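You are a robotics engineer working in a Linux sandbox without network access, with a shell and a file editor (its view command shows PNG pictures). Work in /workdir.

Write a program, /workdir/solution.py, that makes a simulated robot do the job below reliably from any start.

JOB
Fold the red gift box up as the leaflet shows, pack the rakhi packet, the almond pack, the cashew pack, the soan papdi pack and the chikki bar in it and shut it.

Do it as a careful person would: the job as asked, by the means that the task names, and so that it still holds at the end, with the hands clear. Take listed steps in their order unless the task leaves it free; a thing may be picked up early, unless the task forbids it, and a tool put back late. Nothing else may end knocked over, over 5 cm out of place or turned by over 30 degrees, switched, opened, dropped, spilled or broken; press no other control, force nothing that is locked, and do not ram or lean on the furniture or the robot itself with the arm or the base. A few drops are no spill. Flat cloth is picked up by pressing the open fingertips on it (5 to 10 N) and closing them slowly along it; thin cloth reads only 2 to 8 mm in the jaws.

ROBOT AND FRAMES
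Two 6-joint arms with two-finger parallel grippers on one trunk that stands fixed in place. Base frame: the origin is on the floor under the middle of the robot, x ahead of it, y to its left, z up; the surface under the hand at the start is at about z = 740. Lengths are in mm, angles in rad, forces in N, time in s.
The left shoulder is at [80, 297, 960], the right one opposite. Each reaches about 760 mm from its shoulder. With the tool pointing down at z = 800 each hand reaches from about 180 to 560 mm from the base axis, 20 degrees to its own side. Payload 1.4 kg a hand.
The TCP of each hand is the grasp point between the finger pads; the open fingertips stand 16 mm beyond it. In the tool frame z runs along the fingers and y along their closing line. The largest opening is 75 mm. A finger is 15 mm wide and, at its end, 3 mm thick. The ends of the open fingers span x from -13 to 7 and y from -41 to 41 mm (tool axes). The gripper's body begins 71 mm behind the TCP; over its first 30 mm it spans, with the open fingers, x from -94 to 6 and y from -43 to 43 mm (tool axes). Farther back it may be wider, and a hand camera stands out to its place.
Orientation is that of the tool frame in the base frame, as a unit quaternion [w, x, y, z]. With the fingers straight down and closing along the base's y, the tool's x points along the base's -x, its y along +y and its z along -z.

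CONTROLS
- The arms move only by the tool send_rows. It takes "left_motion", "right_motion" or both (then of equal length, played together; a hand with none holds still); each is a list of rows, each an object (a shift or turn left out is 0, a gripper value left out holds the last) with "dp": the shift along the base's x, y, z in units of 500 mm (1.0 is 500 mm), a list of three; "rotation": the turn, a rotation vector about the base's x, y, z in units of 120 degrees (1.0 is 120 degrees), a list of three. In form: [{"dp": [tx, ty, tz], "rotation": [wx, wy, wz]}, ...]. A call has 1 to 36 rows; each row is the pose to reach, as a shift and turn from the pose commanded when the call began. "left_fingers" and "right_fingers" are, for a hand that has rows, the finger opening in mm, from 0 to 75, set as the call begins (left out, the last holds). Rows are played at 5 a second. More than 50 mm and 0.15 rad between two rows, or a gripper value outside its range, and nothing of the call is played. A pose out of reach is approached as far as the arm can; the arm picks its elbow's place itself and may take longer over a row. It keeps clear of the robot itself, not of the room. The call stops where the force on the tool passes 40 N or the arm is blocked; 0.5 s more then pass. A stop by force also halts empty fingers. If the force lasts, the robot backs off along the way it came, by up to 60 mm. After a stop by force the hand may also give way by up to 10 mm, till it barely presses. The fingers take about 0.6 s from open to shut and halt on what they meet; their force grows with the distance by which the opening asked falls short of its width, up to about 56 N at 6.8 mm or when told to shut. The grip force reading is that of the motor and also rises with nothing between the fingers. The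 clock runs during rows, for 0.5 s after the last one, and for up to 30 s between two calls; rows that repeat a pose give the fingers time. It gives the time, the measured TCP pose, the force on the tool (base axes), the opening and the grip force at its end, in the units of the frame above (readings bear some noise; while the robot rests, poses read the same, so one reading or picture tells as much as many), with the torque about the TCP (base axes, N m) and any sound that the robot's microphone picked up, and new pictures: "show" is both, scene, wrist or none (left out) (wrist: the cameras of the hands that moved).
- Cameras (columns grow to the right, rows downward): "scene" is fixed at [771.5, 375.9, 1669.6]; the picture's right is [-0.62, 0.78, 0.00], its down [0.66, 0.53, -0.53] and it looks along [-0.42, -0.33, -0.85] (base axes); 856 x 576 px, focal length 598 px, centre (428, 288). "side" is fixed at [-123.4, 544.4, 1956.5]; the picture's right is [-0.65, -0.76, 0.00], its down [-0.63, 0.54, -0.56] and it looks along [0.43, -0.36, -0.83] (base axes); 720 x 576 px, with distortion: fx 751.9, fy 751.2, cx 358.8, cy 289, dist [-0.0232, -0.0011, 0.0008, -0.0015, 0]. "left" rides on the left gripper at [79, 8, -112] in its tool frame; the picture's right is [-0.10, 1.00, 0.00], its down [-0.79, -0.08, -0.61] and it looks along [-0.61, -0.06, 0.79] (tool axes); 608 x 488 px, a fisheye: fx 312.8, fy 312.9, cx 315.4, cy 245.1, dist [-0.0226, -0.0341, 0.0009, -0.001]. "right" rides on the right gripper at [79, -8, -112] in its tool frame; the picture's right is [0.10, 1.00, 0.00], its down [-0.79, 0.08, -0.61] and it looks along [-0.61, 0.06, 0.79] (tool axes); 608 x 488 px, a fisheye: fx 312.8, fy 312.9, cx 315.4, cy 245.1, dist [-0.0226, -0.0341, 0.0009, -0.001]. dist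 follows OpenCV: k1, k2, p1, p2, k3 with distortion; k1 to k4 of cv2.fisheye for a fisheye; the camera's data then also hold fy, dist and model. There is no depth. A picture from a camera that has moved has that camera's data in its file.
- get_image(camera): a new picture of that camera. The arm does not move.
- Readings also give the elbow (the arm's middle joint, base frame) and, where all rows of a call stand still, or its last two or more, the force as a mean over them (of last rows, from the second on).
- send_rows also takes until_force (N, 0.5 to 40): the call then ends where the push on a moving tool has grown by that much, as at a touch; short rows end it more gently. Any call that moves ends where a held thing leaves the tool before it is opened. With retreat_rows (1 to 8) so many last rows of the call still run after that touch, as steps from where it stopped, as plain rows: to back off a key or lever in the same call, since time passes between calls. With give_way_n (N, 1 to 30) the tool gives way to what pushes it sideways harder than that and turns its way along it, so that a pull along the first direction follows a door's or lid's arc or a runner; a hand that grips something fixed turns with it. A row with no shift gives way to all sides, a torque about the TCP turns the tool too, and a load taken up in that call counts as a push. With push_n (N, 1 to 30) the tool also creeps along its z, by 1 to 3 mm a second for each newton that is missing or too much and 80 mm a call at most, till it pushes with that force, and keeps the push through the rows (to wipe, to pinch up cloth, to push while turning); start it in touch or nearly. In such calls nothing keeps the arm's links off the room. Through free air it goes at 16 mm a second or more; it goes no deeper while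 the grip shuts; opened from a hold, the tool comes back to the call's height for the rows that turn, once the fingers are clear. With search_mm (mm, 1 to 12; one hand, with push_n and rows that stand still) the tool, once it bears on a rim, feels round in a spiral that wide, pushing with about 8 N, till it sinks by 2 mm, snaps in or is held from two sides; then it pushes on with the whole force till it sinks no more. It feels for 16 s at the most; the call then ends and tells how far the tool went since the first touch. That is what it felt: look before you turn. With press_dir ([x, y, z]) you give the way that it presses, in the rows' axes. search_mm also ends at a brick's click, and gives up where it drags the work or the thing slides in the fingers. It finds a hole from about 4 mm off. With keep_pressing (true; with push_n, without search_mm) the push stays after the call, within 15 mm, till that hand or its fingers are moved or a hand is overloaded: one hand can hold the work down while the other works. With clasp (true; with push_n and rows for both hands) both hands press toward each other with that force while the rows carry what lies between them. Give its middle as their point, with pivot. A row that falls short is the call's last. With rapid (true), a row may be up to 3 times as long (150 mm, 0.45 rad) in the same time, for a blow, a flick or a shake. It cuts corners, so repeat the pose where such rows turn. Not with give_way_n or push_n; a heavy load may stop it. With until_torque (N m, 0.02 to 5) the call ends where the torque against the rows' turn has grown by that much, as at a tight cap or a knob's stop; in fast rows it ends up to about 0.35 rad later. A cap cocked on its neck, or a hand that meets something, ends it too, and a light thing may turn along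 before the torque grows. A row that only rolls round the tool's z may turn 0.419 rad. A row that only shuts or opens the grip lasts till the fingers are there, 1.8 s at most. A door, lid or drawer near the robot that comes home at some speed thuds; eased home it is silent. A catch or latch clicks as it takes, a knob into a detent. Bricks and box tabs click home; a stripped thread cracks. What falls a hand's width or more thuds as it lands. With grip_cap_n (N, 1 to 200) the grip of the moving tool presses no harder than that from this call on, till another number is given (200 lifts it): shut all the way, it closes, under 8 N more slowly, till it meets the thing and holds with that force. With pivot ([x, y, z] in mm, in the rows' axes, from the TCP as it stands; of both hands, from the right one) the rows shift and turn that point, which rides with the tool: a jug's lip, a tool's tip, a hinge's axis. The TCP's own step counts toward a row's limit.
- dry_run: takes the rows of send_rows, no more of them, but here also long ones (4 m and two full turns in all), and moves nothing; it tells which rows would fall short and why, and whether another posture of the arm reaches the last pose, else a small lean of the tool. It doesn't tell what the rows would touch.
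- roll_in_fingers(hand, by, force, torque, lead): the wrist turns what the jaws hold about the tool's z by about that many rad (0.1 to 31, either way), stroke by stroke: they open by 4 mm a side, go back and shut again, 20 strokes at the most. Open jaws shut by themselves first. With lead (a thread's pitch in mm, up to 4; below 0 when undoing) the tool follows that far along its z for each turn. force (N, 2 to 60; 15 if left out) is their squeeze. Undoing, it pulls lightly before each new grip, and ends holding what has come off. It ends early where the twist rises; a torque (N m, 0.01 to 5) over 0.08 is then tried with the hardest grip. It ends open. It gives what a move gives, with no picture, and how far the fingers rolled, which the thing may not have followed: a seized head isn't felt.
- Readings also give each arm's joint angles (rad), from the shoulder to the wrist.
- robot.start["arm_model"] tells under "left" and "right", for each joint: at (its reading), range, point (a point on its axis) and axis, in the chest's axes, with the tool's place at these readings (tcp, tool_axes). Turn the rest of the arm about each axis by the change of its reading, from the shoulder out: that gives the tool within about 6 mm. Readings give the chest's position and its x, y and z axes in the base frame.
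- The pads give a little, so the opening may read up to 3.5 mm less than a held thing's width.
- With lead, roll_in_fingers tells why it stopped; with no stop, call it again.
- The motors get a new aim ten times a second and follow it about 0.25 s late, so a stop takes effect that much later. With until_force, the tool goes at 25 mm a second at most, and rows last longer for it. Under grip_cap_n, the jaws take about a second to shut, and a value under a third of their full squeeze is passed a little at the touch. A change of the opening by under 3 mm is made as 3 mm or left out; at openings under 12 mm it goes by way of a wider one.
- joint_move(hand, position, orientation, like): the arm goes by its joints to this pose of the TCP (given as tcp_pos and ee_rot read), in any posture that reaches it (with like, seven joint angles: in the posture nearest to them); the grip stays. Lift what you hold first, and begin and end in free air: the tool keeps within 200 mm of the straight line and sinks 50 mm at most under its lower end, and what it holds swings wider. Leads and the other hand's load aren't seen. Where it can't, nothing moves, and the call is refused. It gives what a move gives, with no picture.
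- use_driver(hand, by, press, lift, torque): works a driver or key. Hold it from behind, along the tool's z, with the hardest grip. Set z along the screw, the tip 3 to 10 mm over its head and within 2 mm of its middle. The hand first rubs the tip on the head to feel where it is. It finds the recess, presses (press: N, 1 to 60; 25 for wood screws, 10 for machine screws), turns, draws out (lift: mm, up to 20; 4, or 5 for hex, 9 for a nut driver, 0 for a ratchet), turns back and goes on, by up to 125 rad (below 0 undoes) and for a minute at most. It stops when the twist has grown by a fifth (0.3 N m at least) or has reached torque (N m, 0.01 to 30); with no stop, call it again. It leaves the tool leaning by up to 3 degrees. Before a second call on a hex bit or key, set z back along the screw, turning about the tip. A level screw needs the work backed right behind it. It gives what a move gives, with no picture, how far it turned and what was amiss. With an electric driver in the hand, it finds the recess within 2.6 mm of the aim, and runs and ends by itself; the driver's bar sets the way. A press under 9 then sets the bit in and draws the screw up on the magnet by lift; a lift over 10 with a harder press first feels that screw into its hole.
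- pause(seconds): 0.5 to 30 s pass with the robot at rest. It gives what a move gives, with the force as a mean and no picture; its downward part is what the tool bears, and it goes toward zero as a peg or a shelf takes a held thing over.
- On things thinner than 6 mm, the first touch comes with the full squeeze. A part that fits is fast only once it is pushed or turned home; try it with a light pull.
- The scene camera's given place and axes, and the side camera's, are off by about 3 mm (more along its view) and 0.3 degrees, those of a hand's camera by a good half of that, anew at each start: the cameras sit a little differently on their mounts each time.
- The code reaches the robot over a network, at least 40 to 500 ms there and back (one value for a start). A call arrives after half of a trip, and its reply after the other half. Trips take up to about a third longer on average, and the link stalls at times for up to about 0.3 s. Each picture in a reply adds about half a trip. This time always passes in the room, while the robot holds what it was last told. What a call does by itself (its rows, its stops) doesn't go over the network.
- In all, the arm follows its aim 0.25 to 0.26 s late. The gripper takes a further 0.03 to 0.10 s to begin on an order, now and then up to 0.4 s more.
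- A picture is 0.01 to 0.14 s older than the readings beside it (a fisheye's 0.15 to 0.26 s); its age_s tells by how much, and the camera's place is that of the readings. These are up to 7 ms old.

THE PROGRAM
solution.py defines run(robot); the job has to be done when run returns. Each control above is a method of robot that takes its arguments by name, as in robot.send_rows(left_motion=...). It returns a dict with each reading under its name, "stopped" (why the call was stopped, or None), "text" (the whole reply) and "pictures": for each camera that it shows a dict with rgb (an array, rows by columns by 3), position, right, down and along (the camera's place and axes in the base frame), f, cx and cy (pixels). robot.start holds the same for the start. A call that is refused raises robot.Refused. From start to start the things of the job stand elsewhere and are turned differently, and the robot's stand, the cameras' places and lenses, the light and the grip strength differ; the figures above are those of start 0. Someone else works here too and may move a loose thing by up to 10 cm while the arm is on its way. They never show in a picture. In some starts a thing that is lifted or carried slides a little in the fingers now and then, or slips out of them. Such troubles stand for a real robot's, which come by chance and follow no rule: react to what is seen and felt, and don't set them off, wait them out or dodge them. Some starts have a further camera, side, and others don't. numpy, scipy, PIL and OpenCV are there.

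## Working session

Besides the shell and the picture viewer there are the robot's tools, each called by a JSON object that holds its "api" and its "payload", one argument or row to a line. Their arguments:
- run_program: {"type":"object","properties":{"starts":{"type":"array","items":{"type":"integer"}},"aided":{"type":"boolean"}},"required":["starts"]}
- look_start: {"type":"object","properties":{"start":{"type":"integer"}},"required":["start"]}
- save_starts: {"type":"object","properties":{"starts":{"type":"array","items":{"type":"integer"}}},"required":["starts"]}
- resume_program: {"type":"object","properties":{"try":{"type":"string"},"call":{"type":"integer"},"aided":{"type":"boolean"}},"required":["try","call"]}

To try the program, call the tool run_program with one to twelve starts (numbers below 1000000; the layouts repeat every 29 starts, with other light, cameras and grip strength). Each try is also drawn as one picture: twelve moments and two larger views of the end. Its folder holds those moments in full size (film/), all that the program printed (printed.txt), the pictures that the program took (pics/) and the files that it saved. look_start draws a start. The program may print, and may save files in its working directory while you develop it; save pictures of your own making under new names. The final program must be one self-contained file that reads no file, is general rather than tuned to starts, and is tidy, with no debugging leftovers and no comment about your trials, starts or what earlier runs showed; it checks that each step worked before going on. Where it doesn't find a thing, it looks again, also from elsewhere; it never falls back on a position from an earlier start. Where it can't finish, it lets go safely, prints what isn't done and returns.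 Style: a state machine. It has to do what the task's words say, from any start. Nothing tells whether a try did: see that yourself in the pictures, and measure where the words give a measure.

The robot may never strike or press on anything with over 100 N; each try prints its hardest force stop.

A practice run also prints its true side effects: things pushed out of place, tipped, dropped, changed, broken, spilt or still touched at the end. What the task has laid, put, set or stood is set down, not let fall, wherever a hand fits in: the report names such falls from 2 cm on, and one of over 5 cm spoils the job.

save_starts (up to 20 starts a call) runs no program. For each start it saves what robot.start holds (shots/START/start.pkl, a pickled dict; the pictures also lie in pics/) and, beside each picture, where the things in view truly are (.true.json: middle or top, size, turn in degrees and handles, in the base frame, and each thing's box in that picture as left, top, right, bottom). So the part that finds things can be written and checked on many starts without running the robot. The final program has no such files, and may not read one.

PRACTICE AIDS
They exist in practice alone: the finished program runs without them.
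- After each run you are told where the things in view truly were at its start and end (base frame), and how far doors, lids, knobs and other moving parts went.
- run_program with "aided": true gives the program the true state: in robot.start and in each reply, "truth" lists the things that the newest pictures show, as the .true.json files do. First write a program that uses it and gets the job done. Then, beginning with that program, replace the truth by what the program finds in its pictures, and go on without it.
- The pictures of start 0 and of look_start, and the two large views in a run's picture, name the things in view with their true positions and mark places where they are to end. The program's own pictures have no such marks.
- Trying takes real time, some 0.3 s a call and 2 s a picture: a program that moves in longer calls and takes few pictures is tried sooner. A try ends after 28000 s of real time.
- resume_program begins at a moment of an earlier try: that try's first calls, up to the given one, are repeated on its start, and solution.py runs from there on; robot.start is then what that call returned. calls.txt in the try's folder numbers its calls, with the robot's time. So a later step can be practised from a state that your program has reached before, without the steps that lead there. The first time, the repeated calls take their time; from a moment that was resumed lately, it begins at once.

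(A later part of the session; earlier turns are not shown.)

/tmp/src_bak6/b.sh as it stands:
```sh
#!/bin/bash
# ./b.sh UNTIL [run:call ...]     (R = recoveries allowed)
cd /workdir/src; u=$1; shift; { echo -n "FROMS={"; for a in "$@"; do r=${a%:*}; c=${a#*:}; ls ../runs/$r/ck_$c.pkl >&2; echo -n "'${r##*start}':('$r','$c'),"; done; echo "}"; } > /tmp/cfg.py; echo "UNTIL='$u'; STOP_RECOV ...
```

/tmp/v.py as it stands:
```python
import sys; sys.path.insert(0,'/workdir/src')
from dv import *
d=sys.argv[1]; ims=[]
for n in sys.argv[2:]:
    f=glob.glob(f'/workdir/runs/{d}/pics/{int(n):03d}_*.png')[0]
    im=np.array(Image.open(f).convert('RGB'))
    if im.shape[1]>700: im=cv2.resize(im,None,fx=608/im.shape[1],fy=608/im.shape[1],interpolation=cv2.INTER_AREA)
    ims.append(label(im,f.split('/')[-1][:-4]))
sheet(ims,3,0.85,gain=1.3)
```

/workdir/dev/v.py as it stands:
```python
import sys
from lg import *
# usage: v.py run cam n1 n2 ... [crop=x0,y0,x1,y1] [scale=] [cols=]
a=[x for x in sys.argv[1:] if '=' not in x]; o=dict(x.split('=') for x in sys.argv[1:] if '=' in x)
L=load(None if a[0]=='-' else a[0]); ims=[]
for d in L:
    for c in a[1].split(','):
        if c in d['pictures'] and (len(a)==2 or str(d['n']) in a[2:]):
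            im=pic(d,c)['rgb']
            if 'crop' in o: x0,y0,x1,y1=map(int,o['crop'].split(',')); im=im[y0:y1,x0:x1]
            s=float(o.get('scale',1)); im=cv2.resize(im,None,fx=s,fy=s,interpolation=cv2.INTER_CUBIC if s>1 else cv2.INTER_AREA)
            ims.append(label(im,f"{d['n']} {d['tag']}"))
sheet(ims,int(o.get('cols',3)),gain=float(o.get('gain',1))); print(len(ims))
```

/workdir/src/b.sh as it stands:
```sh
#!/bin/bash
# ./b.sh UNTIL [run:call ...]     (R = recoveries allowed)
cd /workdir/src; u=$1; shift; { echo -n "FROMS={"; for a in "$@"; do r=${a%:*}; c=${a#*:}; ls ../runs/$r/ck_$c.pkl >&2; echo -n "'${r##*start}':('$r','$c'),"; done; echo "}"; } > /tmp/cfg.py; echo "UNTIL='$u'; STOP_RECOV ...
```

View /tmp/a.png

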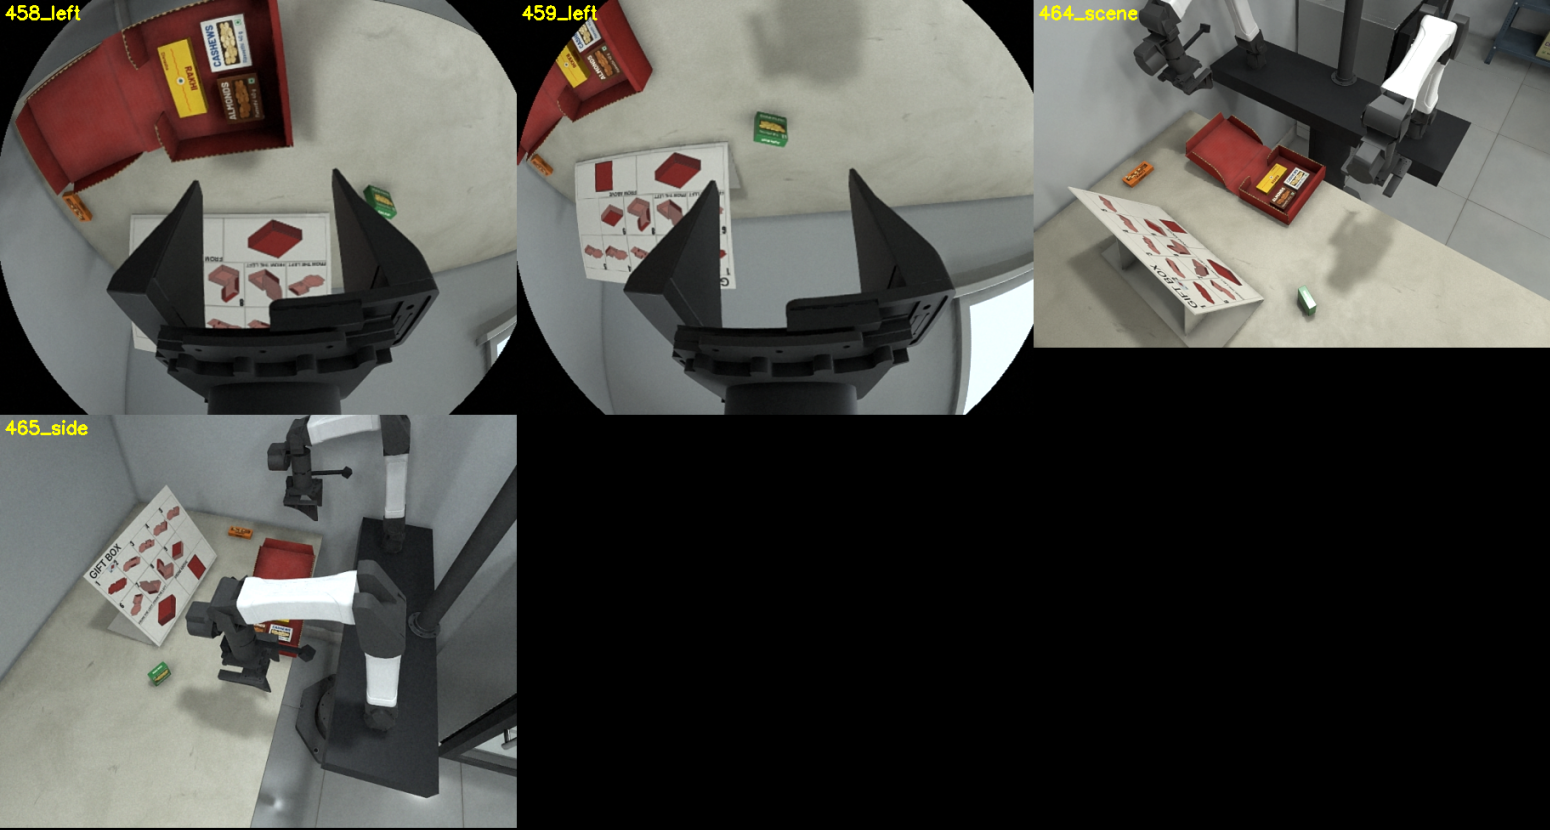

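View /workdir/runs/070_start1000/film.png

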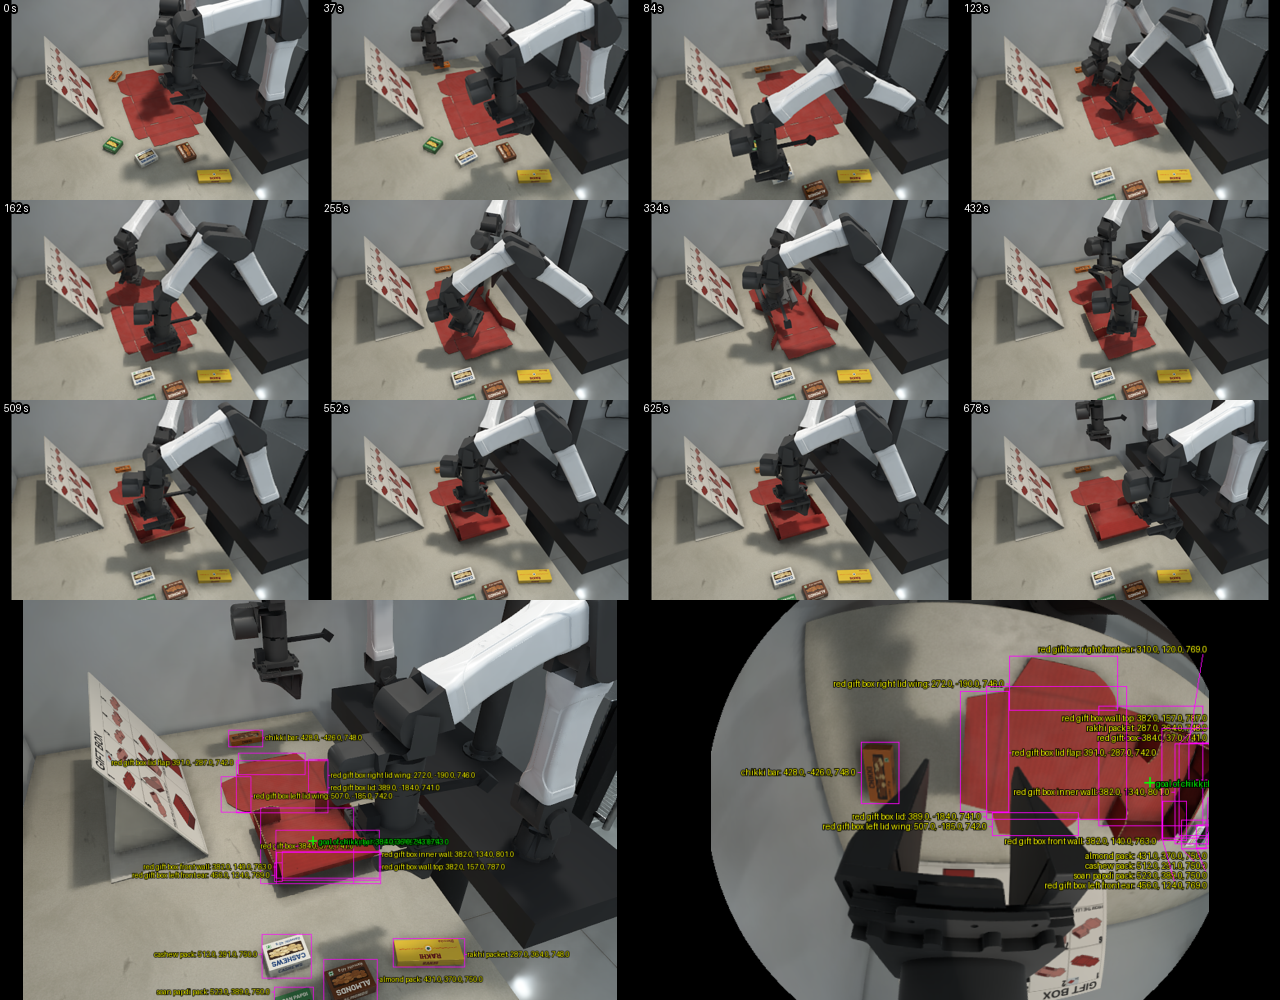

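```bash
cd /workdir/src; cat h_fold.py; cat ../runs/070_start1000/printed.txt; ls ../runs/070_start1000/pics/*.png | tail -60 | xargs -n1 basename | tr '\n' ' '
```

```text
from g_steps import *  #DEV
# ---------------------------------------------------------------- working the card

SLIDE_SHARE = 0.68  # of the way that the fingertips go, the blank under them follows about this much


def legs(path, count):
    """The indices of a path in so many parts; between two, the trailing arm catches up."""
    return np.array_split(np.arange(len(path)), count)


class Folder(Planner):
    """The steps that move and bend the carton."""

    def edge(self, name, hinge):
        """The lower corner of a panel's free edge, in the frame of the crease that is to bend."""
        panel = PANELS[name]
        point = place(self.tracker.frames()[name] @ panel.crease, (panel.length, 0, -CARD / 2))
        return local(self.rig.origin(hinge), point) * (1, 0, 1)

    def slide(self, target):
        """Presses both hands on the blank and slides it to a pose."""
        move = blend(np.eye(4), np.linalg.inv(self.tracker.box) @ target, np.array([0.9 / SLIDE_SHARE]), np.zeros(3))[0]
        plans = self.take_up(slide_step(move))
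        self.press(plans[0])
        count = int(norm(move[:3, 3]) / 12 + abs(heading_of(move)) / 0.06) + 3
        path, paths = self.tracker.box @ blend(np.eye(4), move, np.linspace(0, 1, count), np.zeros(3)), {}
        for plan in plans:
            poses = path @ plan.poses[1]
            pushes = (0.45 * unit(np.gradient(place(poses, plan.tip), axis=0)) - Z) * plan.step.force
            paths[plan.arm] = plan.arm.rows(self.tracker.joints(plan.arm.hand, poses)[0], pushes, plan.tip)
        grips = [local(self.tracker.box, place(plan.arm.pose, plan.tip)) for plan in plans]
        self.rig.play(paths)
        for plan in plans: note("slid", "floor", plan.arm)  #DEV
        ends = [place(plan.arm.pose, plan.tip) for plan in plans]
        heading = np.arctan2(*(ends[1] - ends[0])[1::-1]) - np.arctan2(*(grips[1] - grips[0])[1::-1])
        moved = frame(np.mean(ends, 0), about(Z, heading), np.mean(grips, 0))
        moved = blend(self.tracker.box, moved, np.array([SLIDE_SHARE]), np.zeros(3))[0]
        self.tracker.assume([0, 1, 2], [*moved[:2, 3], heading_of(moved)], [4 + norm(move[:3, 3]) / 8] * 2 + [0.06])
        log("predicted", self.tracker.x[:2], deg(self.tracker.x[2]))  #DEV
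        self.let_go(plans[0])
        self.let_go(plans[1], rest=1, look=True)

    def drag(self, target):
        """Pinches a standing side and slides the carton to a pose."""
        start = self.tracker.box
        plan = self.take_up(drag_step(self.tracker.angles, np.linalg.inv(start) @ target))[0]
        arm, poses = plan.arm, plan.at(plan.poses)
        arm.approach(poses[0], plan.tip)
        arm.glide(plan.at(plan.poses[1]), tip=plan.tip, step=15, rest=0)
        arm.stay(4, fingers=0, cap=20)
        note("pinch", plan.name, arm, plan.tip)  #DEV
        grasp = np.linalg.inv(self.tracker.box) @ arm.pose
        arm.glide(poses[2:-1], tip=plan.tip, step=16, turn=0.07)
        arm.settle()
        note("dragged", "floor", arm)  #DEV
        arm.stay(2, fingers=30)
        moved = arm.pose @ np.linalg.inv(grasp)
        self.tracker.assume([0, 1, 2], [*moved[:2, 3], heading_of(moved)], [6, 6, 0.07])
        self.tracker.assume_fold(plan.name, self.tracker.angles[plan.name], rad(6))
        log("predicted", self.tracker.x[:2], deg(self.tracker.x[2]))  #DEV
        arm.rise(75, look=True)

    def pry(self, name):
        """Lifts a flat panel's edge: one finger holds its parent down, the other nips the edge; the hand leans in."""
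        plan = self.take_up(pry_step(name))[0]
        arm, outer, length = plan.arm, plan.tip, PANELS[name].length
        middle, inner = outer * (1, 0, 1), outer * (1, -(length + 5) / plan.opening, 1)
        arm.approach(plan.at(shifted(plan.poses[1], Z * 12)), middle)
        reached = 0.0
        with suppress(Stopped):
            arm.glide(plan.at([plan.poses[1]] * 2), [NO_FORCE, -Z * 9], middle, step=6, rest=0)
            note("land", name, arm, outer)  #DEV
            arm.stay(2, fingers=length + 7)
            arm.glide(arm.pose, -Z * 22, middle, rest=0)
            note("seat", name, arm, outer * (1, arm.opening / plan.opening, 1))  #DEV
            pivot, seated, axis = place(arm.pose, inner), arm.pose[:3, :3], self.rig.origin(name)[:3, 1]
            arm.glide(arm.pose, -Z * 24, inner * (1, 0.7, 1), rest=0)
            arm.stay(2, fingers=length - 4, cap=13)
            note("nip", name, arm, outer * (1, arm.opening / plan.opening, 1))  #DEV
            for leans in rad(np.linspace(2, 38 if name == "inner" else 31, 18)).reshape(3, -1):
                if arm.squeeze < 2.5 or arm.opening < length - 3:
                    break
                arm.glide(frame(np.tile(pivot, (6, 1)), about(axis, -leans) @ seated, inner), -Z * 24, inner, rest=0)
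                reached = leans[-1] * (1.15 if arm.squeeze > 2.5 else 0.85)
                note(f"lean {deg(reached):.0f}", name, arm, inner)  #DEV
        arm.glide(arm.goal, tip=inner, rest=0, fingers=arm.opening + 6)
        self.tracker.loosen(4)
        for panel, share in (("top", 0.45), ("inner", 0.55)) if name == "inner" else ((name, 1),):
            self.tracker.assume_fold(panel, max(self.tracker.angles[panel], rest_angle(reached * share)), rad(4))
        arm.glide([shifted(arm.goal, Z * 25), plan.at(shifted(plan.poses[0], -X * 15))], look=True)

    def fold(self, name, hinge, last):
        """Hooks a fingerpad under a lifted edge and carries it round, while the other hand holds the carton."""
        plan, holder = self.take_up(fold_step(name, hinge, self.edge(name, hinge), self.tracker.angles, last))
        arm = plan.arm

        def poses(points):
            return plan.at(frame(points + Y * plan.along, plan.R, plan.tip))

        arm.approach(plan.at(shifted(plan.poses[1], Z * 14)), plan.tip)
        points, forces = sweep(self.edge(name, hinge), hinge, self.tracker.angles[hinge], last, plan.lean)
        forces = forces @ self.rig.origin(hinge)[:3, :3].T
        landing = -Z * 2.5 * (points[0, 2] < 2)
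        hooking = points[0] + [(9, 0, 4), (5, 0, 0), (0, 0, 0)]
        arm.glide(poses(hooking), [NO_FORCE, landing, forces[0] + landing], plan.tip, step=6, rest=0)
        note("hook", hinge, arm, plan.tip)  #DEV
        for part in legs(points, 2):
            arm.glide(poses(points[part]), forces[part], plan.tip, rest=0)
            note("sweep", hinge, arm, plan.tip)  #DEV
        if last > rad(150):
            arm.glide(poses(points[-1] - Z * 3), forces[-1] - Z * (0 if "side" in name else 5), plan.tip, rest=0)
            note("more", hinge, arm, plan.tip)  #DEV
        rest = max(rest_angle(last) + rad(5), self.tracker.angles[hinge])
        turned = np.unwrap(np.arctan2(points[:, 2], points[:, 0]))
        back = np.flatnonzero(turned > turned[-1] - (last - rest) - rad(14))[::-2]
        away = points[back[-1]] * 1.1 + X * 5
        easing = np.minimum(np.linspace(0.8, 0, len(back)), 4 / norm(forces[back]))[:, None] * forces[back]
        retreat = np.vstack([points[back], away, away + Z * 35])
        arm.glide(poses(retreat), [*easing, NO_FORCE, NO_FORCE], plan.tip, rest=0)
        self.tracker.loosen(1)
        self.tracker.assume_fold(hinge, rest, rad(6))
        if "side" in name:
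            for ear in family(name)[1:]:
                self.tracker.assume_fold(ear, -rad(33), rad(10))
        self.let_go(holder)
        arm.rise(20, look=True)

    def fold_ear(self, name):
        """Sweeps a finger round an ear's crease, low down so that the side keeps its angle, till the ear stays in."""
        plan, holder = self.take_up(ear_step(name, self.tracker.angles[name]))
        arm = plan.arm
        arm.approach(plan.hover(), plan.tip)
        poses, tip, forces = ear_sweep(name, self.tracker.angles[name], *plan.style)
        poses, forces = plan.at(poses), forces @ self.tracker.box[:3, :3].T
        arm.glide(poses[0], tip=tip, step=15, rest=0)
        note("down", name, arm, None)  #DEV
        for part in legs(poses, 2):
            arm.glide(poses[part], forces[part], tip, step=14, turn=0.14, rest=0)
            note("sweep", name, arm, None)  #DEV
        back = poses[:-12:-2]
        arm.glide([*back, shifted(back[-1], Z * 65)], tip=tip, rest=0)
        side = PANELS[name].parent
        self.tracker.loosen(1)
        self.tracker.assume_fold(name, rad(87), rad(6))
        self.tracker.assume_fold(side, self.tracker.angles[side] - rad(4), rad(5))
        self.let_go(holder)
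        arm.stay(look=True)

    def straighten(self, name, angle, push=0):
        """Pinches a standing panel, which leaves it parallel to the fingers; with a push, they slide down it."""
        plan = self.take_up(pinch_step(name, angle, (-22, 0, 22), 12))[0]
        arm = plan.arm
        arm.glide(plan.at(plan.poses[1]), tip=plan.tip, step=15, rest=0)
        arm.stay(6 if push else 4, fingers=0, cap=8 if push else 12)
        note("pinch", name, arm, plan.tip)  #DEV
        if push:
            arm.glide([shifted(arm.goal, -Z * 6)] * 2, [-Z * push, NO_FORCE], plan.tip, step=3, rest=0)
            note("pushed", name, arm, plan.tip)  #DEV
        arm.stay(1, fingers=30)
        self.tracker.loosen(3)
        self.tracker.assume_fold(name, angle - rad(2), rad(4))
        arm.rise(75, look=True)

    def tuck(self):
        """Pushes the raised front strip up, over and down, and closes the fingers on the double wall."""
        plan, holder = self.take_up(tuck_step(self.tracker.angles))
        arm, turn = plan.arm, self.rig.origin("front")[:3, :3].T
        arm.approach(plan.at(plan.poses[1]), plan.tip)
        points, forces = tuck_sweep(self.tracker.angles)
        for part in legs(points, 3):
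            arm.glide(plan.at(frame(points[part], plan.R, plan.tip)), forces[part] @ turn, plan.tip, step=10, rest=0)
            note("sweep", "front", arm, plan.tip)  #DEV

        def move(opening, outer, height, lean, push, **how):
            """Takes the outer fingertip that far from the front wall, and the inner one to that height."""
            R = stance(rad(lean), plan.side, plan.tilt)
            tip = lowest_corner(R, plan.side * opening / 2)
            pose = plan.at(frame((outer - opening, 0, height), R, tip))
            for _ in range(2):  # card that slips off a finger ends the call
                with suppress(Stopped):
                    arm.glide(pose, -push * Z, tip, step=5, turn=0.06, **{"rest": 0, **how})
                    break
                if norm(arm.force) > 25:
                    break
            note("down", "front", arm, tip)  #DEV

        for opening, height, lean in ((45, 36, 8), (35, 28, 2), (35, 16, 0), (35, 5, 0)):
            move(opening, 1, height, lean, 4, fingers=opening, cap=25)
        move(9, 1, 6, -2, 2, fingers=0, cap=30, rest=3)
        for lean in (-7, -14):
            if arm.opening > 10.8:
                move(arm.opening, 1, 8, lean, 6, fingers=0, cap=35, rest=2)
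        move(9, 1, 8, -2, 8, fingers=0, cap=8, rest=3)
        if arm.squeeze > 16:  # only in a light grip can the inner wall slide down
            move(9, 1, 8, -2, 2, fingers=13, rest=1)
            move(9, 1, 8, -2, 6, fingers=0, cap=8, rest=5)
        move(9, 1, 6, -2, 14, rest=2)
        move(9, 1, 8, -2, 2)
        move(60, 26, 14, 0, 0, fingers=66, rest=2)
        arm.rise(70)
        self.let_go(holder)
        self.tracker.loosen(4, rad(3))
        for name in ("front", "top", "inner", "fore+", "fore-", "side+", "side-"):
            self.tracker.assume_fold(name, np.pi / 2, rad(4))
        arm.rise(35, look=True)

    def click(self):
        """Presses on the front wall, so that its tabs click into the floor."""
        plan = self.take_up(click_step())[0]
        plan.arm.approach(plan.hover(), plan.tip)
        self.press(plan)
        note("click", "front", plan.arm, plan.tip)  #DEV
        self.let_go(plan, rest=1, look=True)

    def lift_lid(self):
        """Takes the lid by a standing wing and raises it, which bends the back wall up."""
        plan, holder = self.take_up(lift_step(self.tracker.angles))
        arm = plan.arm
        arm.approach(plan.hover(), plan.tip)
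        arm.glide(plan.at(plan.poses[1]), tip=plan.tip, step=15, rest=0)
        arm.stay(4, fingers=0, cap=10)
        note("pinch", "back", arm, plan.tip)  #DEV
        arm.glide(plan.at(plan.poses[2:]), Z * 0.8, plan.tip, step=15, turn=0.08, rest=0)
        note("lifted", "back", arm, plan.tip)  #DEV
        arm.glide(plan.at(plan.poses[:4:-1]), tip=plan.tip, step=20, rest=0)
        arm.stay(2, fingers=40)
        self.tracker.loosen(1.5, rad(2))
        self.tracker.assume_fold("back", rad(15), rad(4))
        arm.glide(arm.goal @ frame(-Z * 60), look=True)
        self.let_go(holder)

    def shut(self):
        """Swings the lid down till it is ajar, lets the other hand push its flap in, and presses it home."""
        plan, guide = self.take_up(shut_step(self.tracker.angles))
        arm, pushes = plan.arm, plan.pushes @ self.tracker.box[:3, :3].T
        guide.arm.approach(guide.hover(), guide.tip)
        guide.arm.glide(guide.at(guide.poses[1]), tip=guide.tip, step=10, rest=0)
        note("stop", "front", guide.arm, guide.tip)  #DEV
        arm.glide(plan.at(plan.poses[1]), tip=plan.tip, rest=0)
        arm.glide(plan.at(plan.poses[2:-5]), pushes[:-5], plan.tip, step=12, rest=0)
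        note("ajar", "back", arm, plan.tip)  #DEV
        self.tracker.loosen(2)
        self.tracker.assume_fold("back", rad(89), rad(2))
        self.tracker.assume_fold("lid", LID_AJAR - rad(92), rad(3))
        expected, ajar = self.rig.origin("flap")[2, 3], place(arm.pose, plan.tip)[2]
        guide.arm.glide(guide.at(guide.poses[2:4]), tip=guide.tip, step=12, look=True)
        guide.arm.settle()
        first = shifted(guide.at(guide.poses[4]), Z * np.clip(self.rig.origin("flap")[2, 3] - expected, -8, 0))
        inward = -2 * self.rig.origin("front")[:3, 0]
        guide.arm.glide(first, inward, guide.tip, step=6, rest=0)
        note("push", "front", guide.arm, guide.tip); note("push", "back", arm, plan.tip)  #DEV
        t = np.linspace(0, 1, 9)[1:]
        self.rig.play({hand: hand.rows(self.tracker.joints(hand.hand, blend(hand.goal, last, t, tip))[0], push, tip)
                       for hand, last, push, tip in ((arm, plan.at(plan.poses[-3]), pushes[-3], plan.tip),
                                                     (guide.arm, guide.at(guide.poses[5]), inward, guide.tip))})
        note("in", "front", guide.arm, guide.tip); note("in", "back", arm, plan.tip)  #DEV
        guided = place(guide.arm.pose, guide.tip)[2] < TABLE + 81  # else the finger rides on the lid
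        guide.arm.glide(guide.at(guide.poses[6]), tip=guide.tip, step=12, rest=0)
        note("out", "back", arm, plan.tip)  #DEV
        if guided:
            arm.glide(plan.at(plan.poses[-2:]), -Z * 3.5, plan.tip, step=6)
        note(f"light {ajar - place(arm.pose, plan.tip)[2]:.0f}", "back", arm, plan.tip)  #DEV
        if ajar - place(arm.pose, plan.tip)[2] > 43:  # else the flap stands on the wall, and a press would bend it
            arm.glide(arm.goal, -Z * 12, plan.tip, rest=2)
            note("home", "back", arm, plan.tip)  #DEV
            angles = dict.fromkeys(LID, np.pi / 2)
        else:
            arm.glide(plan.at(plan.poses[-5:1:-1]), tip=plan.tip, step=15, rest=0)
            angles = {"back": rad(50), "lid": rad(48)}
        for name, angle in angles.items():
            self.tracker.assume_fold(name, angle, rad(4))
        self.tracker.loosen(4)
        self.let_go(plan, rest=1, look=True)
        note("free", "back", arm, plan.tip)  #DEV


Giving up: could not tuck in the front
Not done: folding the front wall, locking the front wall, folding the wings and the flap, folding the back wall, shutting the lid, packing the rakhi packet, packing the almond pack, packing the cashew pack, packing the soan papdi pack, packing the chikki bar
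190_left.png 191_scene.png 192_side.png 194_right.png 196_left.png 204_left.png 205_scene.png 206_side.png 208_right.png 210_left.png 217_left.png 218_scene.png 219_side.png 221_left.png 223_right.png 231_right.png 232_scene.png 233_side.png 235_right.png 237_left.png 245_left.png 246_scene.png 247_side.png 249_left.png 251_right.png 260_right.png 261_scene.png 262_side.png 263_left.png 267_left.png 269_left.png 274_left.png 275_left.png 276_left.png 287_left.png 289_right.png 291_left.png 298_left.png 299_scene.png 300_side.png 302_right.png 304_left.png 323_left.png 324_scene.png 325_side.png 329_right.png 331_left.png 350_left.png 351_scene.png 352_side.png 356_right.png 358_left.png 375_left.png 376_scene.png 377_side.png 379_right.png 381_left.png 401_left.png 402_scene.png 403_side.png 
```

```bash
cd /workdir/src; R=5 ./b.sh END; python3 /tmp/v.py 070_start1000 298 299 304 323 324 331 350 351 401; cat g_steps.py
```

```text
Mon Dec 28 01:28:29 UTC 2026
from f_plan import *  #DEV
# ---------------------------------------------------------------- ways to work the card
# A crease's frame has x toward the panel's free edge as it lies flat, y along the crease and z up.

ALONG = {"side": (-58, 0, 58), "wing": (-22, 22), "flap": (-50, 0, 50), "inner": (-18, 18)}
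TILTS = rad([-24, -12, 0, 12, 24])
LID, LID_RAISED, LID_AJAR = family("back"), rad(75), rad(156)


def stance(lean, side, tilt=0.0):
    """Tool axes that close across a crease, leaning out over it and tilted along it."""
    z = np.array([-np.sin(lean), 0, -np.cos(lean)])
    y = side * np.array([-np.cos(lean), 0, np.sin(lean)])
    return np.c_[np.cross(y, z), y, z] @ about(Y, tilt)


def radial(a):
    return np.stack([np.cos(a), 0 * a, np.sin(a)], -1)


def some(rows, count):
    return rows[np.linspace(0, len(rows) - 1, count).round().astype(int)]


def holding(hinge, swept):
    """The other hand's step while that crease is bent."""
    if hinge == "front":
        return hold_step([(x, y, 0) for x in (-35, 0, 35) for y in (25, 50)], 20, swept)
    if hinge == "flap":
        return hold_step([(x, y, 0) for x in (-35, 0, 35) for y in (-20, 30, 60)], 14, swept)
    s = np.sign(PANELS[hinge].crease[0, 3])
    rows, force = ((-62, 0, 62), 24) if "side" in hinge else ((175, 215, 250, 280), 18)
    return hold_step([(-s * x, y, abs(x - 20) / 100) for x in (-25, 5, 35) for y in rows], force, swept)


def pry_step(name):
    length = PANELS[name].length
    level = np.arcsin(CARD / (length + 10))
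    keys = [((6, 0, 45), level), ((6, 0, 0), level), ((-18, 0, 42), -0.7)]
    ways = []
    for side, tilt, along in product((1, -1), TILTS, ALONG[name.rstrip("+-")]):
        outer = lowest_corner(stance(0, side, tilt), -side * (length + 19) / 2)
        edge = np.array([length, along, -CARD / 2])
        poses = [frame(edge + by, stance(lean, side, tilt), outer) for by, lean in keys]
        ways.append(Way(poses, outer, abs(along) / 300 + 4 * abs(tilt), side=side, tilt=tilt, level=level))
    return Step("pry up the " + name, name, ways, length + 19, family(name), force=20, support=-length - 6)


def sweep(edge, hinge, rest, last, lean):
    """The fingertip's way and push that carry an edge round a crease, from where it rests up to the angle last."""
    first, radius = np.arctan2(edge[2], edge[0]), norm(edge)
    a = np.linspace(first, first + last - rest, int((last - rest) * radius / (5 if radius < 80 else 10)) + 2)
    depth = np.minimum(max(edge[2] + CARD / 2, 4) + 8 * (a - first), 16 if radius > 80 or "wing" in hinge else 12.5)
    points = radius * radial(a) - depth[:, None] * radial(np.maximum(a, np.pi / 2 - lean))
    turning = crease_moment(hinge, a - first + rest, rest) / (radius - np.minimum(depth, 12.5))
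    grip = np.clip(2 - (a + lean - rad(10)) / rad(35), 0, 1) * (4 if radius < 80 else 2.5)
    return points, turning[:, None] * radial(a + np.pi / 2) - grip[:, None] * radial(a)


def fold_states(angles, hinge, last):
    """The carton's frames as a crease is bent up to that angle; a side that is folded far over splays its ears."""
    states = []
    for angle in np.r_[np.linspace(rad(40), min(last, rad(135)), 4), rad([147, 154, 158] if last > rad(150) else [])]:
        splay = -rad(np.interp(deg(angle), [136, 147, 154, 158], [0, 28, 50, 66]))
        ears = dict.fromkeys(family(hinge)[1:], splay) if "side" in hinge else {}
        states.append(panel_frames(np.eye(4), {**angles, hinge: angle, **ears}))
    return states


def fold_step(name, hinge, edge, angles, last):
    ways, leans = [], rad([10, 6, 1])
    for lean in leans:
        points = sweep(edge, hinge, angles[hinge], last, lean)[0]
        points = np.vstack([points[0] + (8, 0, 50), points[0] + X * 12, some(points, 6)])
        for side, tilt, along in product((1, -1), rad([-30, -15, 0, 15, 30]), ALONG[name.rstrip("+-")]):
            R = stance(lean, side, tilt)
            tip = lowest_corner(R, -side * 37.5)
            cost = abs(along) / 200 + abs(tilt) / 2 + 6 * (leans[0] - lean)
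            ways.append(Way(frame(points + Y * along, R, tip), tip, cost, R=R, along=along, lean=lean))
    states = fold_states(angles, hinge, last)
    holder = holding(hinge, [box for frames in states for box in panel_boxes(frames, family(hinge))])
    into_crease = np.linalg.inv(states[0][PANELS[hinge].parent] @ PANELS[hinge].crease)
    ears = [(into_crease @ T, half) for frames in states[4:] for T, half in panel_boxes(frames, family(hinge)[1:])]
    return Step("fold the " + hinge, hinge, ways, 75, family(hinge), holder, swept=ears)


def ear_sweep(name, angle, headings, lean, tilt):
    """The tool's poses, its working point and its push round an ear's crease, in the box's frame."""
    s, e = np.sign(PANELS[name].crease[:2, 3])
    a = np.linspace(angle - rad(17), rad(160), int((rad(177) - angle) / rad(10)) + 2)
    turns = np.linspace(*headings, len(a))
    points = 44 * np.c_[-np.sin(a), np.cos(a), 0 * a]
    face = np.array([np.cos(turns[0]), np.sin(turns[0]), 0])
    points[0] += face * max(60 * np.sin(turns[0] - angle) + 13 - points[0] @ face, 0)  # the whole finger clears the ear
    points = (points + (103, 83.3, 11)) * (s, e, 1)
    turns = (s < 0) * np.pi + s * e * turns
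    tip = np.array([6, -s * e * 37.5, 16])
    pushes = np.c_[-s * np.cos(a), -e * np.sin(a), 0 * a] * np.clip(0.3 + (a - angle) / 2.5, 0, 1.4)[:, None]
    return frame(points, about(Z, turns) @ stance(lean, s * e, tilt), tip), tip, pushes


def ear_step(name, angle):
    ways = []
    for first, last, tilt, lean in product(rad([-35, -18, 0, 8]), rad([-8, 0, 20, 40]), rad([0, 14, 28]), rad([10, 1])):
        poses, tip, _ = ear_sweep(name, angle, (first, last), lean, tilt)
        keys = [shifted(poses[0], Z * 62), *some(poses, 6), shifted(poses[max(len(poses) - 10, 0)], Z * 62)]
        ways.append(Way(keys, tip, abs(first - min(angle, 0)) + abs(last - 0.45) + abs(tilt - 0.2) + (lean < 0.1) / 2,
                        style=((first, last), lean, tilt)))
    spots = [(x, y, 0) for x in (-40, 0, 40) for y in ((40, 115, 170) if "fore" in name else (-40, -110))]
    return Step("fold the ear " + name, "box", ways, 75, [name] + family(PANELS[name].parent), hold_step(spots, 16))


def pinch_step(name, angle, alongs, height):
    """Closing the fingers on a standing panel, so that it stands at that angle."""
    ways = []
    for side, tilt, along in product((1, -1), TILTS, alongs):
        R = stance(np.pi / 2 - angle, side, tilt)
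        tip, point = lowest_corner(R), height * radial(np.array(angle)) + Y * along
        ways.append(Way(frame([point + Z * (68 - height), point], R, tip), tip, abs(tilt) + abs(along) / 200))
    return Step("pinch the " + name, name, ways, 56, [name])


def slide_step(move):
    """Sliding the flat blank under the fingertips of both hands; move is its new pose in its present frame."""
    path = blend(np.eye(4), move, np.linspace(0, 1, 3), np.zeros(3))
    first, second = ([(x, y, (abs(x) + abs(y - rows[0])) / 150) for x in (-60, 0, 60) for y in rows]
                     for rows in ((-60, -115, -5), (215, 165, 110, 270)))
    step = hold_step(first, 8, path=path)
    step.title, step.helper = "slide the blank", hold_step(second, 8, path=path)
    return step


def drag_step(angles, move):
    """Sliding the carton by a standing side."""
    ways, path = [], blend(np.eye(4), move, np.linspace(0, 1, 4), np.zeros(3))
    for name in [name for name in ("side+", "side-") if angles[name] > rad(55)]:
        crease = panel_frames(np.eye(4), angles)["floor"] @ PANELS[name].crease
        for way in pinch_step(name, max(angles[name], rad(84)), (-30, 0, 30), 12).ways:
            hover, pinch = crease @ way.poses
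            ways.append(Way([hover, *(path @ pinch), path[-1] @ hover], way.tip, way.cost, name=name))
    return Step("slide the carton", "box", ways, 56, NAMES)


def tuck_sweep(angles):
    """The way and push of a fingertip that take the front strip up and over, in the front crease's frame."""
    front, top, inner = (angles[name] for name in family("front"))
    last = max(rad(192), np.pi / 2 + top + inner)
    turns = np.linspace(front + top + inner, last, int((last - front - top - inner) / rad(7)) + 2)
    crease = WALL * radial(np.minimum(turns - top - inner, np.pi / 2)) + TOP * radial(turns - inner)
    points = crease + PANELS["inner"].length * radial(turns) - 13 * radial(np.maximum(turns, rad(85)))
    return points, np.interp(turns, rad([110, 180]), [1.5, 3.2])[:, None] * radial(turns + np.pi / 2)


def tuck_step(angles):
    points = tuck_sweep(angles)[0]
    clear = points[0] - 18 * radial(np.array(max(sum(angles[name] for name in family("front")) + np.pi / 2, np.pi)))
    keys, ways = np.vstack([clear + Z * 45, clear, some(points, 5)]), []
    for side, tilt in product((1, -1), TILTS):
        R = stance(rad(14), side, tilt)
        tip = lowest_corner(R, side * 26)
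        astride = frame([(-40, 0, 15), (-32, 0, 85)], stance(-rad(2), side, tilt), tip)
        ways.append(Way([*frame(keys, R, tip), *astride], tip, abs(tilt), R=R, side=side, tilt=tilt))
    holder = hold_step([(x, y, 0) for x in (-20, 0, 20) for y in (45, 58, 70)], 18)
    return Step("tuck in the front", "front", ways, 52, family("front") + ["fore+", "fore-"], holder)


def click_step():
    """Pressing on the top of the front wall with the shut fingers."""
    ways = []
    for side, tilt, along in product((1, -1), TILTS, (-25, 0, 25)):
        R = stance(0, side, tilt)
        tip = lowest_corner(R)
        poses = frame([(-4, along, WALL + 14), (-4, along, WALL + 2)], R, tip)
        ways.append(Way(poses, tip, abs(tilt) + abs(along) / 100))
    return Step("click the tabs home", "front", ways, 0, family("front") + ["fore+", "fore-"], force=27)


def lid_states(angles, totals):
    """The carton's frames as the lid is pushed up through those angles to the table; the back wall goes first."""
    states, now = [], angles["back"] + angles["lid"]
    for total in totals:
        back = min(angles["back"] + 0.88 * (total - now), rad(89))
        states.append(panel_frames(np.eye(4), {**angles, "back": back, "lid": total - back}))
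    return states


def hold_under_lid(states):
    swept = [box for frames in states for box in panel_boxes(frames, LID)]
    return hold_step([(x, y, 0) for x in (-30, 0, 30) for y in (-15, -40)], 14, swept)


def lift_step(angles):
    """Raising the lid by one of its standing wings, which pivots a little between the fingers."""
    totals = np.linspace(angles["back"] + angles["lid"], LID_RAISED, 9)
    states, ways = lid_states(angles, totals), []
    for name, s in (("wing+", 1), ("wing-", -1)):
        creases = np.array([frames["lid"] @ PANELS[name].crease for frames in states])
        for way in pinch_step(name, angles[name], (s * 15,), 22).ways:
            poses = creases @ way.poses[1]
            slip = about(Y, -0.5 * (totals - totals[0]) * np.sign(poses[0, 0, 1]))
            poses = frame(place(poses, way.tip), poses[:, :3, :3] @ slip, way.tip)
            if poses[0, 1, 0] > 0:  # the fingers' broad side faces away from the flap
                ways.append(Way([creases[0] @ way.poses[0], *poses], way.tip, abs(poses[0, 1, 2] + 0.2)))
    return Step("fold the back wall up", "box", ways, 40, ["lid", "wing+", "wing-"], hold_under_lid(states))


def shut_step(angles):
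    """Pushing the lid over from behind with the tips of the shut fingers."""
    now, ways = min(angles["back"] + angles["lid"], LID_AJAR - rad(8)), []
    totals = np.r_[np.linspace(now, LID_AJAR, int((LID_AJAR - now) / rad(8)) + 2), rad([160, 163, 167, 173, 180])]
    states = lid_states(angles, totals)
    lids = np.array([frames["lid"] @ PANELS["back"].crease for frames in states])
    turn = PANELS["back"].crease[:3, :3]
    pushes = np.interp(totals, rad([15, 100, 165]), [0, 1.3, 2.3])[:, None] * radial(totals + np.pi / 2) @ turn.T
    for lean, side, tilt, along in product(rad([40, 28]), (1, -1), TILTS, (-30, 0, 30)):
        R = turn @ stance(lean, side, tilt)
        tip = lowest_corner(R, side * 3)
        rim = np.maximum(totals, np.pi / 2 - lean + rad(10))
        depth = np.interp(totals, rad([60, 125]), [20, 55])  # sliding down the upright lid keeps the tray on the table
        points = place(lids, (216, along, -CARD / 2)) - depth[:, None] * radial(rim) @ turn.T
        points[:, 2] = np.maximum(points[:, 2], 6)
        clear = points[0] + Y * 22
        cost = abs(tilt) + abs(along) / 100 + (lean < 0.6) * (now < 0.8)
        ways.append(Way(frame([clear - 45 * R[:, 2], clear, *points], R, tip), tip, cost, pushes=pushes))
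    return Step("shut the lid", "box", ways, 0, LID, guide_step())


def guide_step():
    """The shut fingers stand before the front wall as a stop, and then push the flap in behind that wall."""
    ways, points = [], np.array([(22, 62), (3, 40), (24, 56), (22, 104), (-21, 95), (-14, 69), (26, 86)])
    for side, tilt, along in product((1, -1), TILTS, (-30, 0, 30)):
        R = stance(rad(36), side, tilt)
        tip = lowest_corner(R, side * 3)
        ways.append(Way(frame(np.insert(points, 1, along, 1), R, tip), tip, abs(tilt) + abs(along) / 100))
    return Step("guide the flap", "front", ways, 0, family("front") + ["fore+", "fore-"])
```

{"api": "run_program", "payload": {
  "starts": [1000,1009],
  "aided": true
}}

```text
start 1000: the program ran to its end; ended at 705 s after 374 calls; force stops 0; side effects: none; picture: runs/071_start1000/film.png
truly, at the start (base frame, mm): red gift box middle [339.0, -27.0, 741.0], turned -179.0 degrees; rakhi packet middle [287.0, 364.0, 748.0], turned -17.0 degrees; red gift box inside top [339.0, -29.0, 743.0], turned -179.0 degrees; almond pack middle [334.0, 242.0, 750.0], turned -86.0 degrees; cashew pack middle [478.0, 216.0, 750.0], turned 12.0 degrees; soan papdi pack middle [581.0, 120.0, 750.0], turned 133.0 degrees; chikki bar middle [481.0, -363.0, 748.0], turned -125.0 degrees; red gift box right side middle [211.0, -28.0, 741.0], turned to 0.0 degrees (shut 90.0, open 0.0); red gift box right back ear middle [212.0, -141.0, 741.0], turned to 0.0 degrees (shut 90.0, open 0.0); red gift box back wall middle [340.0, -140.0, 741.0], turned to -0.0 degrees (shut 90.0, open 0.0); red gift box right front ear middle [210.0, 84.0, 741.0], turned to -0.0 degrees (shut 90.0, open 0.0); red gift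 box inner wall middle [337.0, 145.0, 741.0], turned to -0.0 degrees (shut 90.0, open 0.0); red gift box front wall middle [338.0, 86.0, 741.0], turned to -0.0 degrees (shut 90.0, open 0.0); red gift box wall top middle [338.0, 116.0, 741.0], turned to -0.0 degrees (shut 90.0, open 0.0); red gift box left side middle [467.0, -26.0, 741.0], turned to 0.0 degrees (shut 90.0, open 0.0); red gift box right lid wing middle [224.0, -253.0, 741.0], turned to 0.0 degrees (shut 90.0, open 0.0)
truly, at the end (base frame, mm): red gift box middle [390.0, 30.0, 741.0], turned -177.0 degrees; rakhi packet middle [287.0, 364.0, 748.0], turned -17.0 degrees; red gift box inside top [390.0, 29.0, 743.0], turned -177.0 degrees; almond pack middle [431.0, 370.0, 750.0], turned 0.0 degrees; cashew pack middle [513.0, 291.0, 750.0], turned -1.0 degrees; soan papdi pack middle [519.0, 388.0, 750.0], turned -180.0 degrees; chikki bar middle [428.0, -426.0, 748.0], turned -180.0 degrees; red gift box lid flap middle [405.0, -294.0, 742.0], turned to 0.2 degrees (shut 90.0, open 0.0); red gift box right lid wing middle [283.0, -200.0, 746.0], turned to 12.0 degrees (shut 90.0, open 0.0); red gift box wall top middle [384.0, 150.0, 787.0], turned to 31.4 degrees (shut 90.0, open 0.0); red gift box inner wall middle [385.0, 126.0, 800.0], turned to 74.3 degrees (shut 90.0, open 0.0); red gift box lid middle [400.0, -191.0, 742.0], turned to -0.0 degrees (shut 90.0, open 0.0); red gift box front wall middle [385.0, 133.0, 763.0], turned to 52.2 degrees (shut 90.0, open 0.0); red gift box right front ear middle [313.0, 111.0, 769.0], turned to 88.3 degrees (shut 90.0, open 0.0); red gift box left front ear middle [459.0, 118.0, 769.0], turned to 87.8 degrees (shut 90.0, open 0.0); red gift box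 right back ear middle [321.0, -58.0, 769.0], turned to 87.5 degrees (shut 90.0, open 0.0)
truly, parts that move: red gift box right side turns from 90 (shut) to 0 (open) degrees: 0 at the start, 0 to 161.7 on the way, 88.8 at the end; red gift box right back ear turns from 90 (shut) to 0 (open) degrees: 0 at the start, -77.1 to 171.9 on the way, 87.5 at the end; red gift box back wall turns from 90 (shut) to 0 (open) degrees: -0 at the start, -3 to 5 on the way, 0 at the end; red gift box right front ear turns from 90 (shut) to 0 (open) degrees: -0 at the start, -78.8 to 171 on the way, 88.3 at the end; red gift box inner wall turns from 90 (shut) to 0 (open) degrees: -0 at the start, -0.5 to 131 on the way, 74.3 at the end; red gift box front wall turns from 90 (shut) to 0 (open) degrees: -0 at the start, -0.3 to 90.7 on the way, 52.2 at the end; red gift box wall top turns from 90 (shut) to 0 (open) degrees: -0 at the start, -0 to 59.4 on the way, 31.4 at the end; red gift box left side turns from 90 (shut) to 0 (open) degrees: 0 at the start, 0 to 161.1 on the way, 88.2 at the end
Giving up: could not tuck in the front
Not done: folding the front wall, locking the front wall, folding the wings and the flap, folding the back wall, shutting the lid, packing the rakhi packet, packing the almond pack, packing the cashew pack, packing the soan papdi pack, packing the chikki bar

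start 1009: the program ran to its end; ended at 1054 s after 533 calls; force stops 1, the hardest at 40 N; side effects: none; picture: runs/071_start1009/film.png
truly, at the start (base frame, mm): red gift box middle [495.0, 79.0, 742.0], turned 180.0 degrees; rakhi packet middle [351.0, 308.0, 748.0], turned -65.0 degrees; red gift box inside top [495.0, 78.0, 743.0], turned 180.0 degrees; almond pack middle [399.0, 468.0, 750.0], turned -134.0 degrees; cashew pack middle [568.0, 378.0, 750.0], turned -59.0 degrees; soan papdi pack middle [674.0, 281.0, 750.0], turned 59.0 degrees; chikki bar middle [410.0, -372.0, 748.0], turned 13.0 degrees; red gift box right back ear middle [366.0, -32.0, 742.0], turned to -0.0 degrees (shut 90.0, open 0.0); red gift box right side middle [367.0, 80.0, 742.0], turned to -0.0 degrees (shut 90.0, open 0.0); red gift box right front ear middle [368.0, 193.0, 742.0], turned to -0.0 degrees (shut 90.0, open 0.0); red gift box right lid wing middle [376.0, -144.0, 742.0], turned to 0.0 degrees (shut 90.0, open 0.0); red gift box back wall middle [494.0, -34.0, 742.0], turned to -0.1 degrees (shut 90.0, open 0.0); red gift box inner wall middle [496.0, 252.0, 742.0], turned to 0.0 degrees (shut 90.0, open 0.0); red gift box wall top middle [496.0, 223.0, 742.0], turned to -0.0 degrees (shut 90.0, open 0.0); red gift box front wall middle [496.0, 193.0, 742.0], turned to -0.0 degrees (shut 90.0, open 0.0); red gift box lid middle [493.0, -142.0, 741.0], turned to 0.1 degrees (shut 90.0, open 0.0)
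truly, at the end (base frame, mm): red gift box middle [387.0, 53.0, 741.0], turned -178.0 degrees; soan papdi pack middle [642.0, 301.0, 767.0], turned 61.0 degrees; red gift box wall top middle [383.0, 137.0, 795.0], turned to 89.7 degrees (shut 90.0, open 0.0); red gift box front wall middle [383.0, 140.0, 768.0], turned to 89.5 degrees (shut 90.0, open 0.0); red gift box inner wall middle [384.0, 133.0, 768.0], turned to 89.5 degrees (shut 90.0, open 0.0); red gift box lid flap middle [384.0, 128.0, 767.0], turned to 85.5 degrees (shut 90.0, open 0.0); red gift box right side middle [285.0, 49.0, 768.0], turned to 89.8 degrees (shut 90.0, open 0.0); red gift box lid middle [387.0, 46.0, 792.0], turned to 94.2 degrees (shut 90.0, open 0.0); red gift box right lid wing middle [291.0, 45.0, 771.0], turned to 92.6 degrees (shut 90.0, open 0.0); red gift box right back ear middle [317.0, -33.0, 768.0], turned to 89.5 degrees (shut 90.0, open 0.0); red gift box back wall middle [390.0, -34.0, 768.0], turned to 87.7 degrees (shut 90.0, open 0.0); red gift box left lid wing middle [482.0, 52.0, 771.0], turned to 94.9 degrees (shut 90.0, open 0.0); red gift box left side middle [488.0, 57.0, 768.0], turned to 89.7 degrees (shut 90.0, open 0.0)
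truly, parts that move: red gift box right back ear turns from 90 (shut) to 0 (open) degrees: -0 at the start, -76.4 to 171.7 on the way, 89.5 at the end; red gift box right side turns from 90 (shut) to 0 (open) degrees: -0 at the start, -0.1 to 161.5 on the way, 89.8 at the end; red gift box right front ear turns from 90 (shut) to 0 (open) degrees: -0 at the start, -78.8 to 171.1 on the way, 89.6 at the end; red gift box right lid wing turns from 90 (shut) to 0 (open) degrees: 0 at the start, 0 to 172 on the way, 92.6 at the end; red gift box back wall turns from 90 (shut) to 0 (open) degrees: -0.1 at the start, -4.7 to 90.5 on the way, 87.7 at the end; red gift box inner wall turns from 90 (shut) to 0 (open) degrees: 0 at the start, -0.5 to 109.4 on the way, 89.5 at the end; red gift box wall top turns from 90 (shut) to 0 (open) degrees: -0 at the start, -0 to 97.4 on the way, 89.7 at the end; red gift box front wall turns from 90 (shut) to 0 (open) degrees: -0 at the start, -0.2 to 90.5 on the way, 89.5 at the end
Trouble: stopped in row 7 (left hand): the force on the tool passed its limit at 40 N (the readings are from after the stop); the commanded pose is now the measured one
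Trouble: the soan papdi pack is not where it was
Not done: packing the soan papdi pack
```

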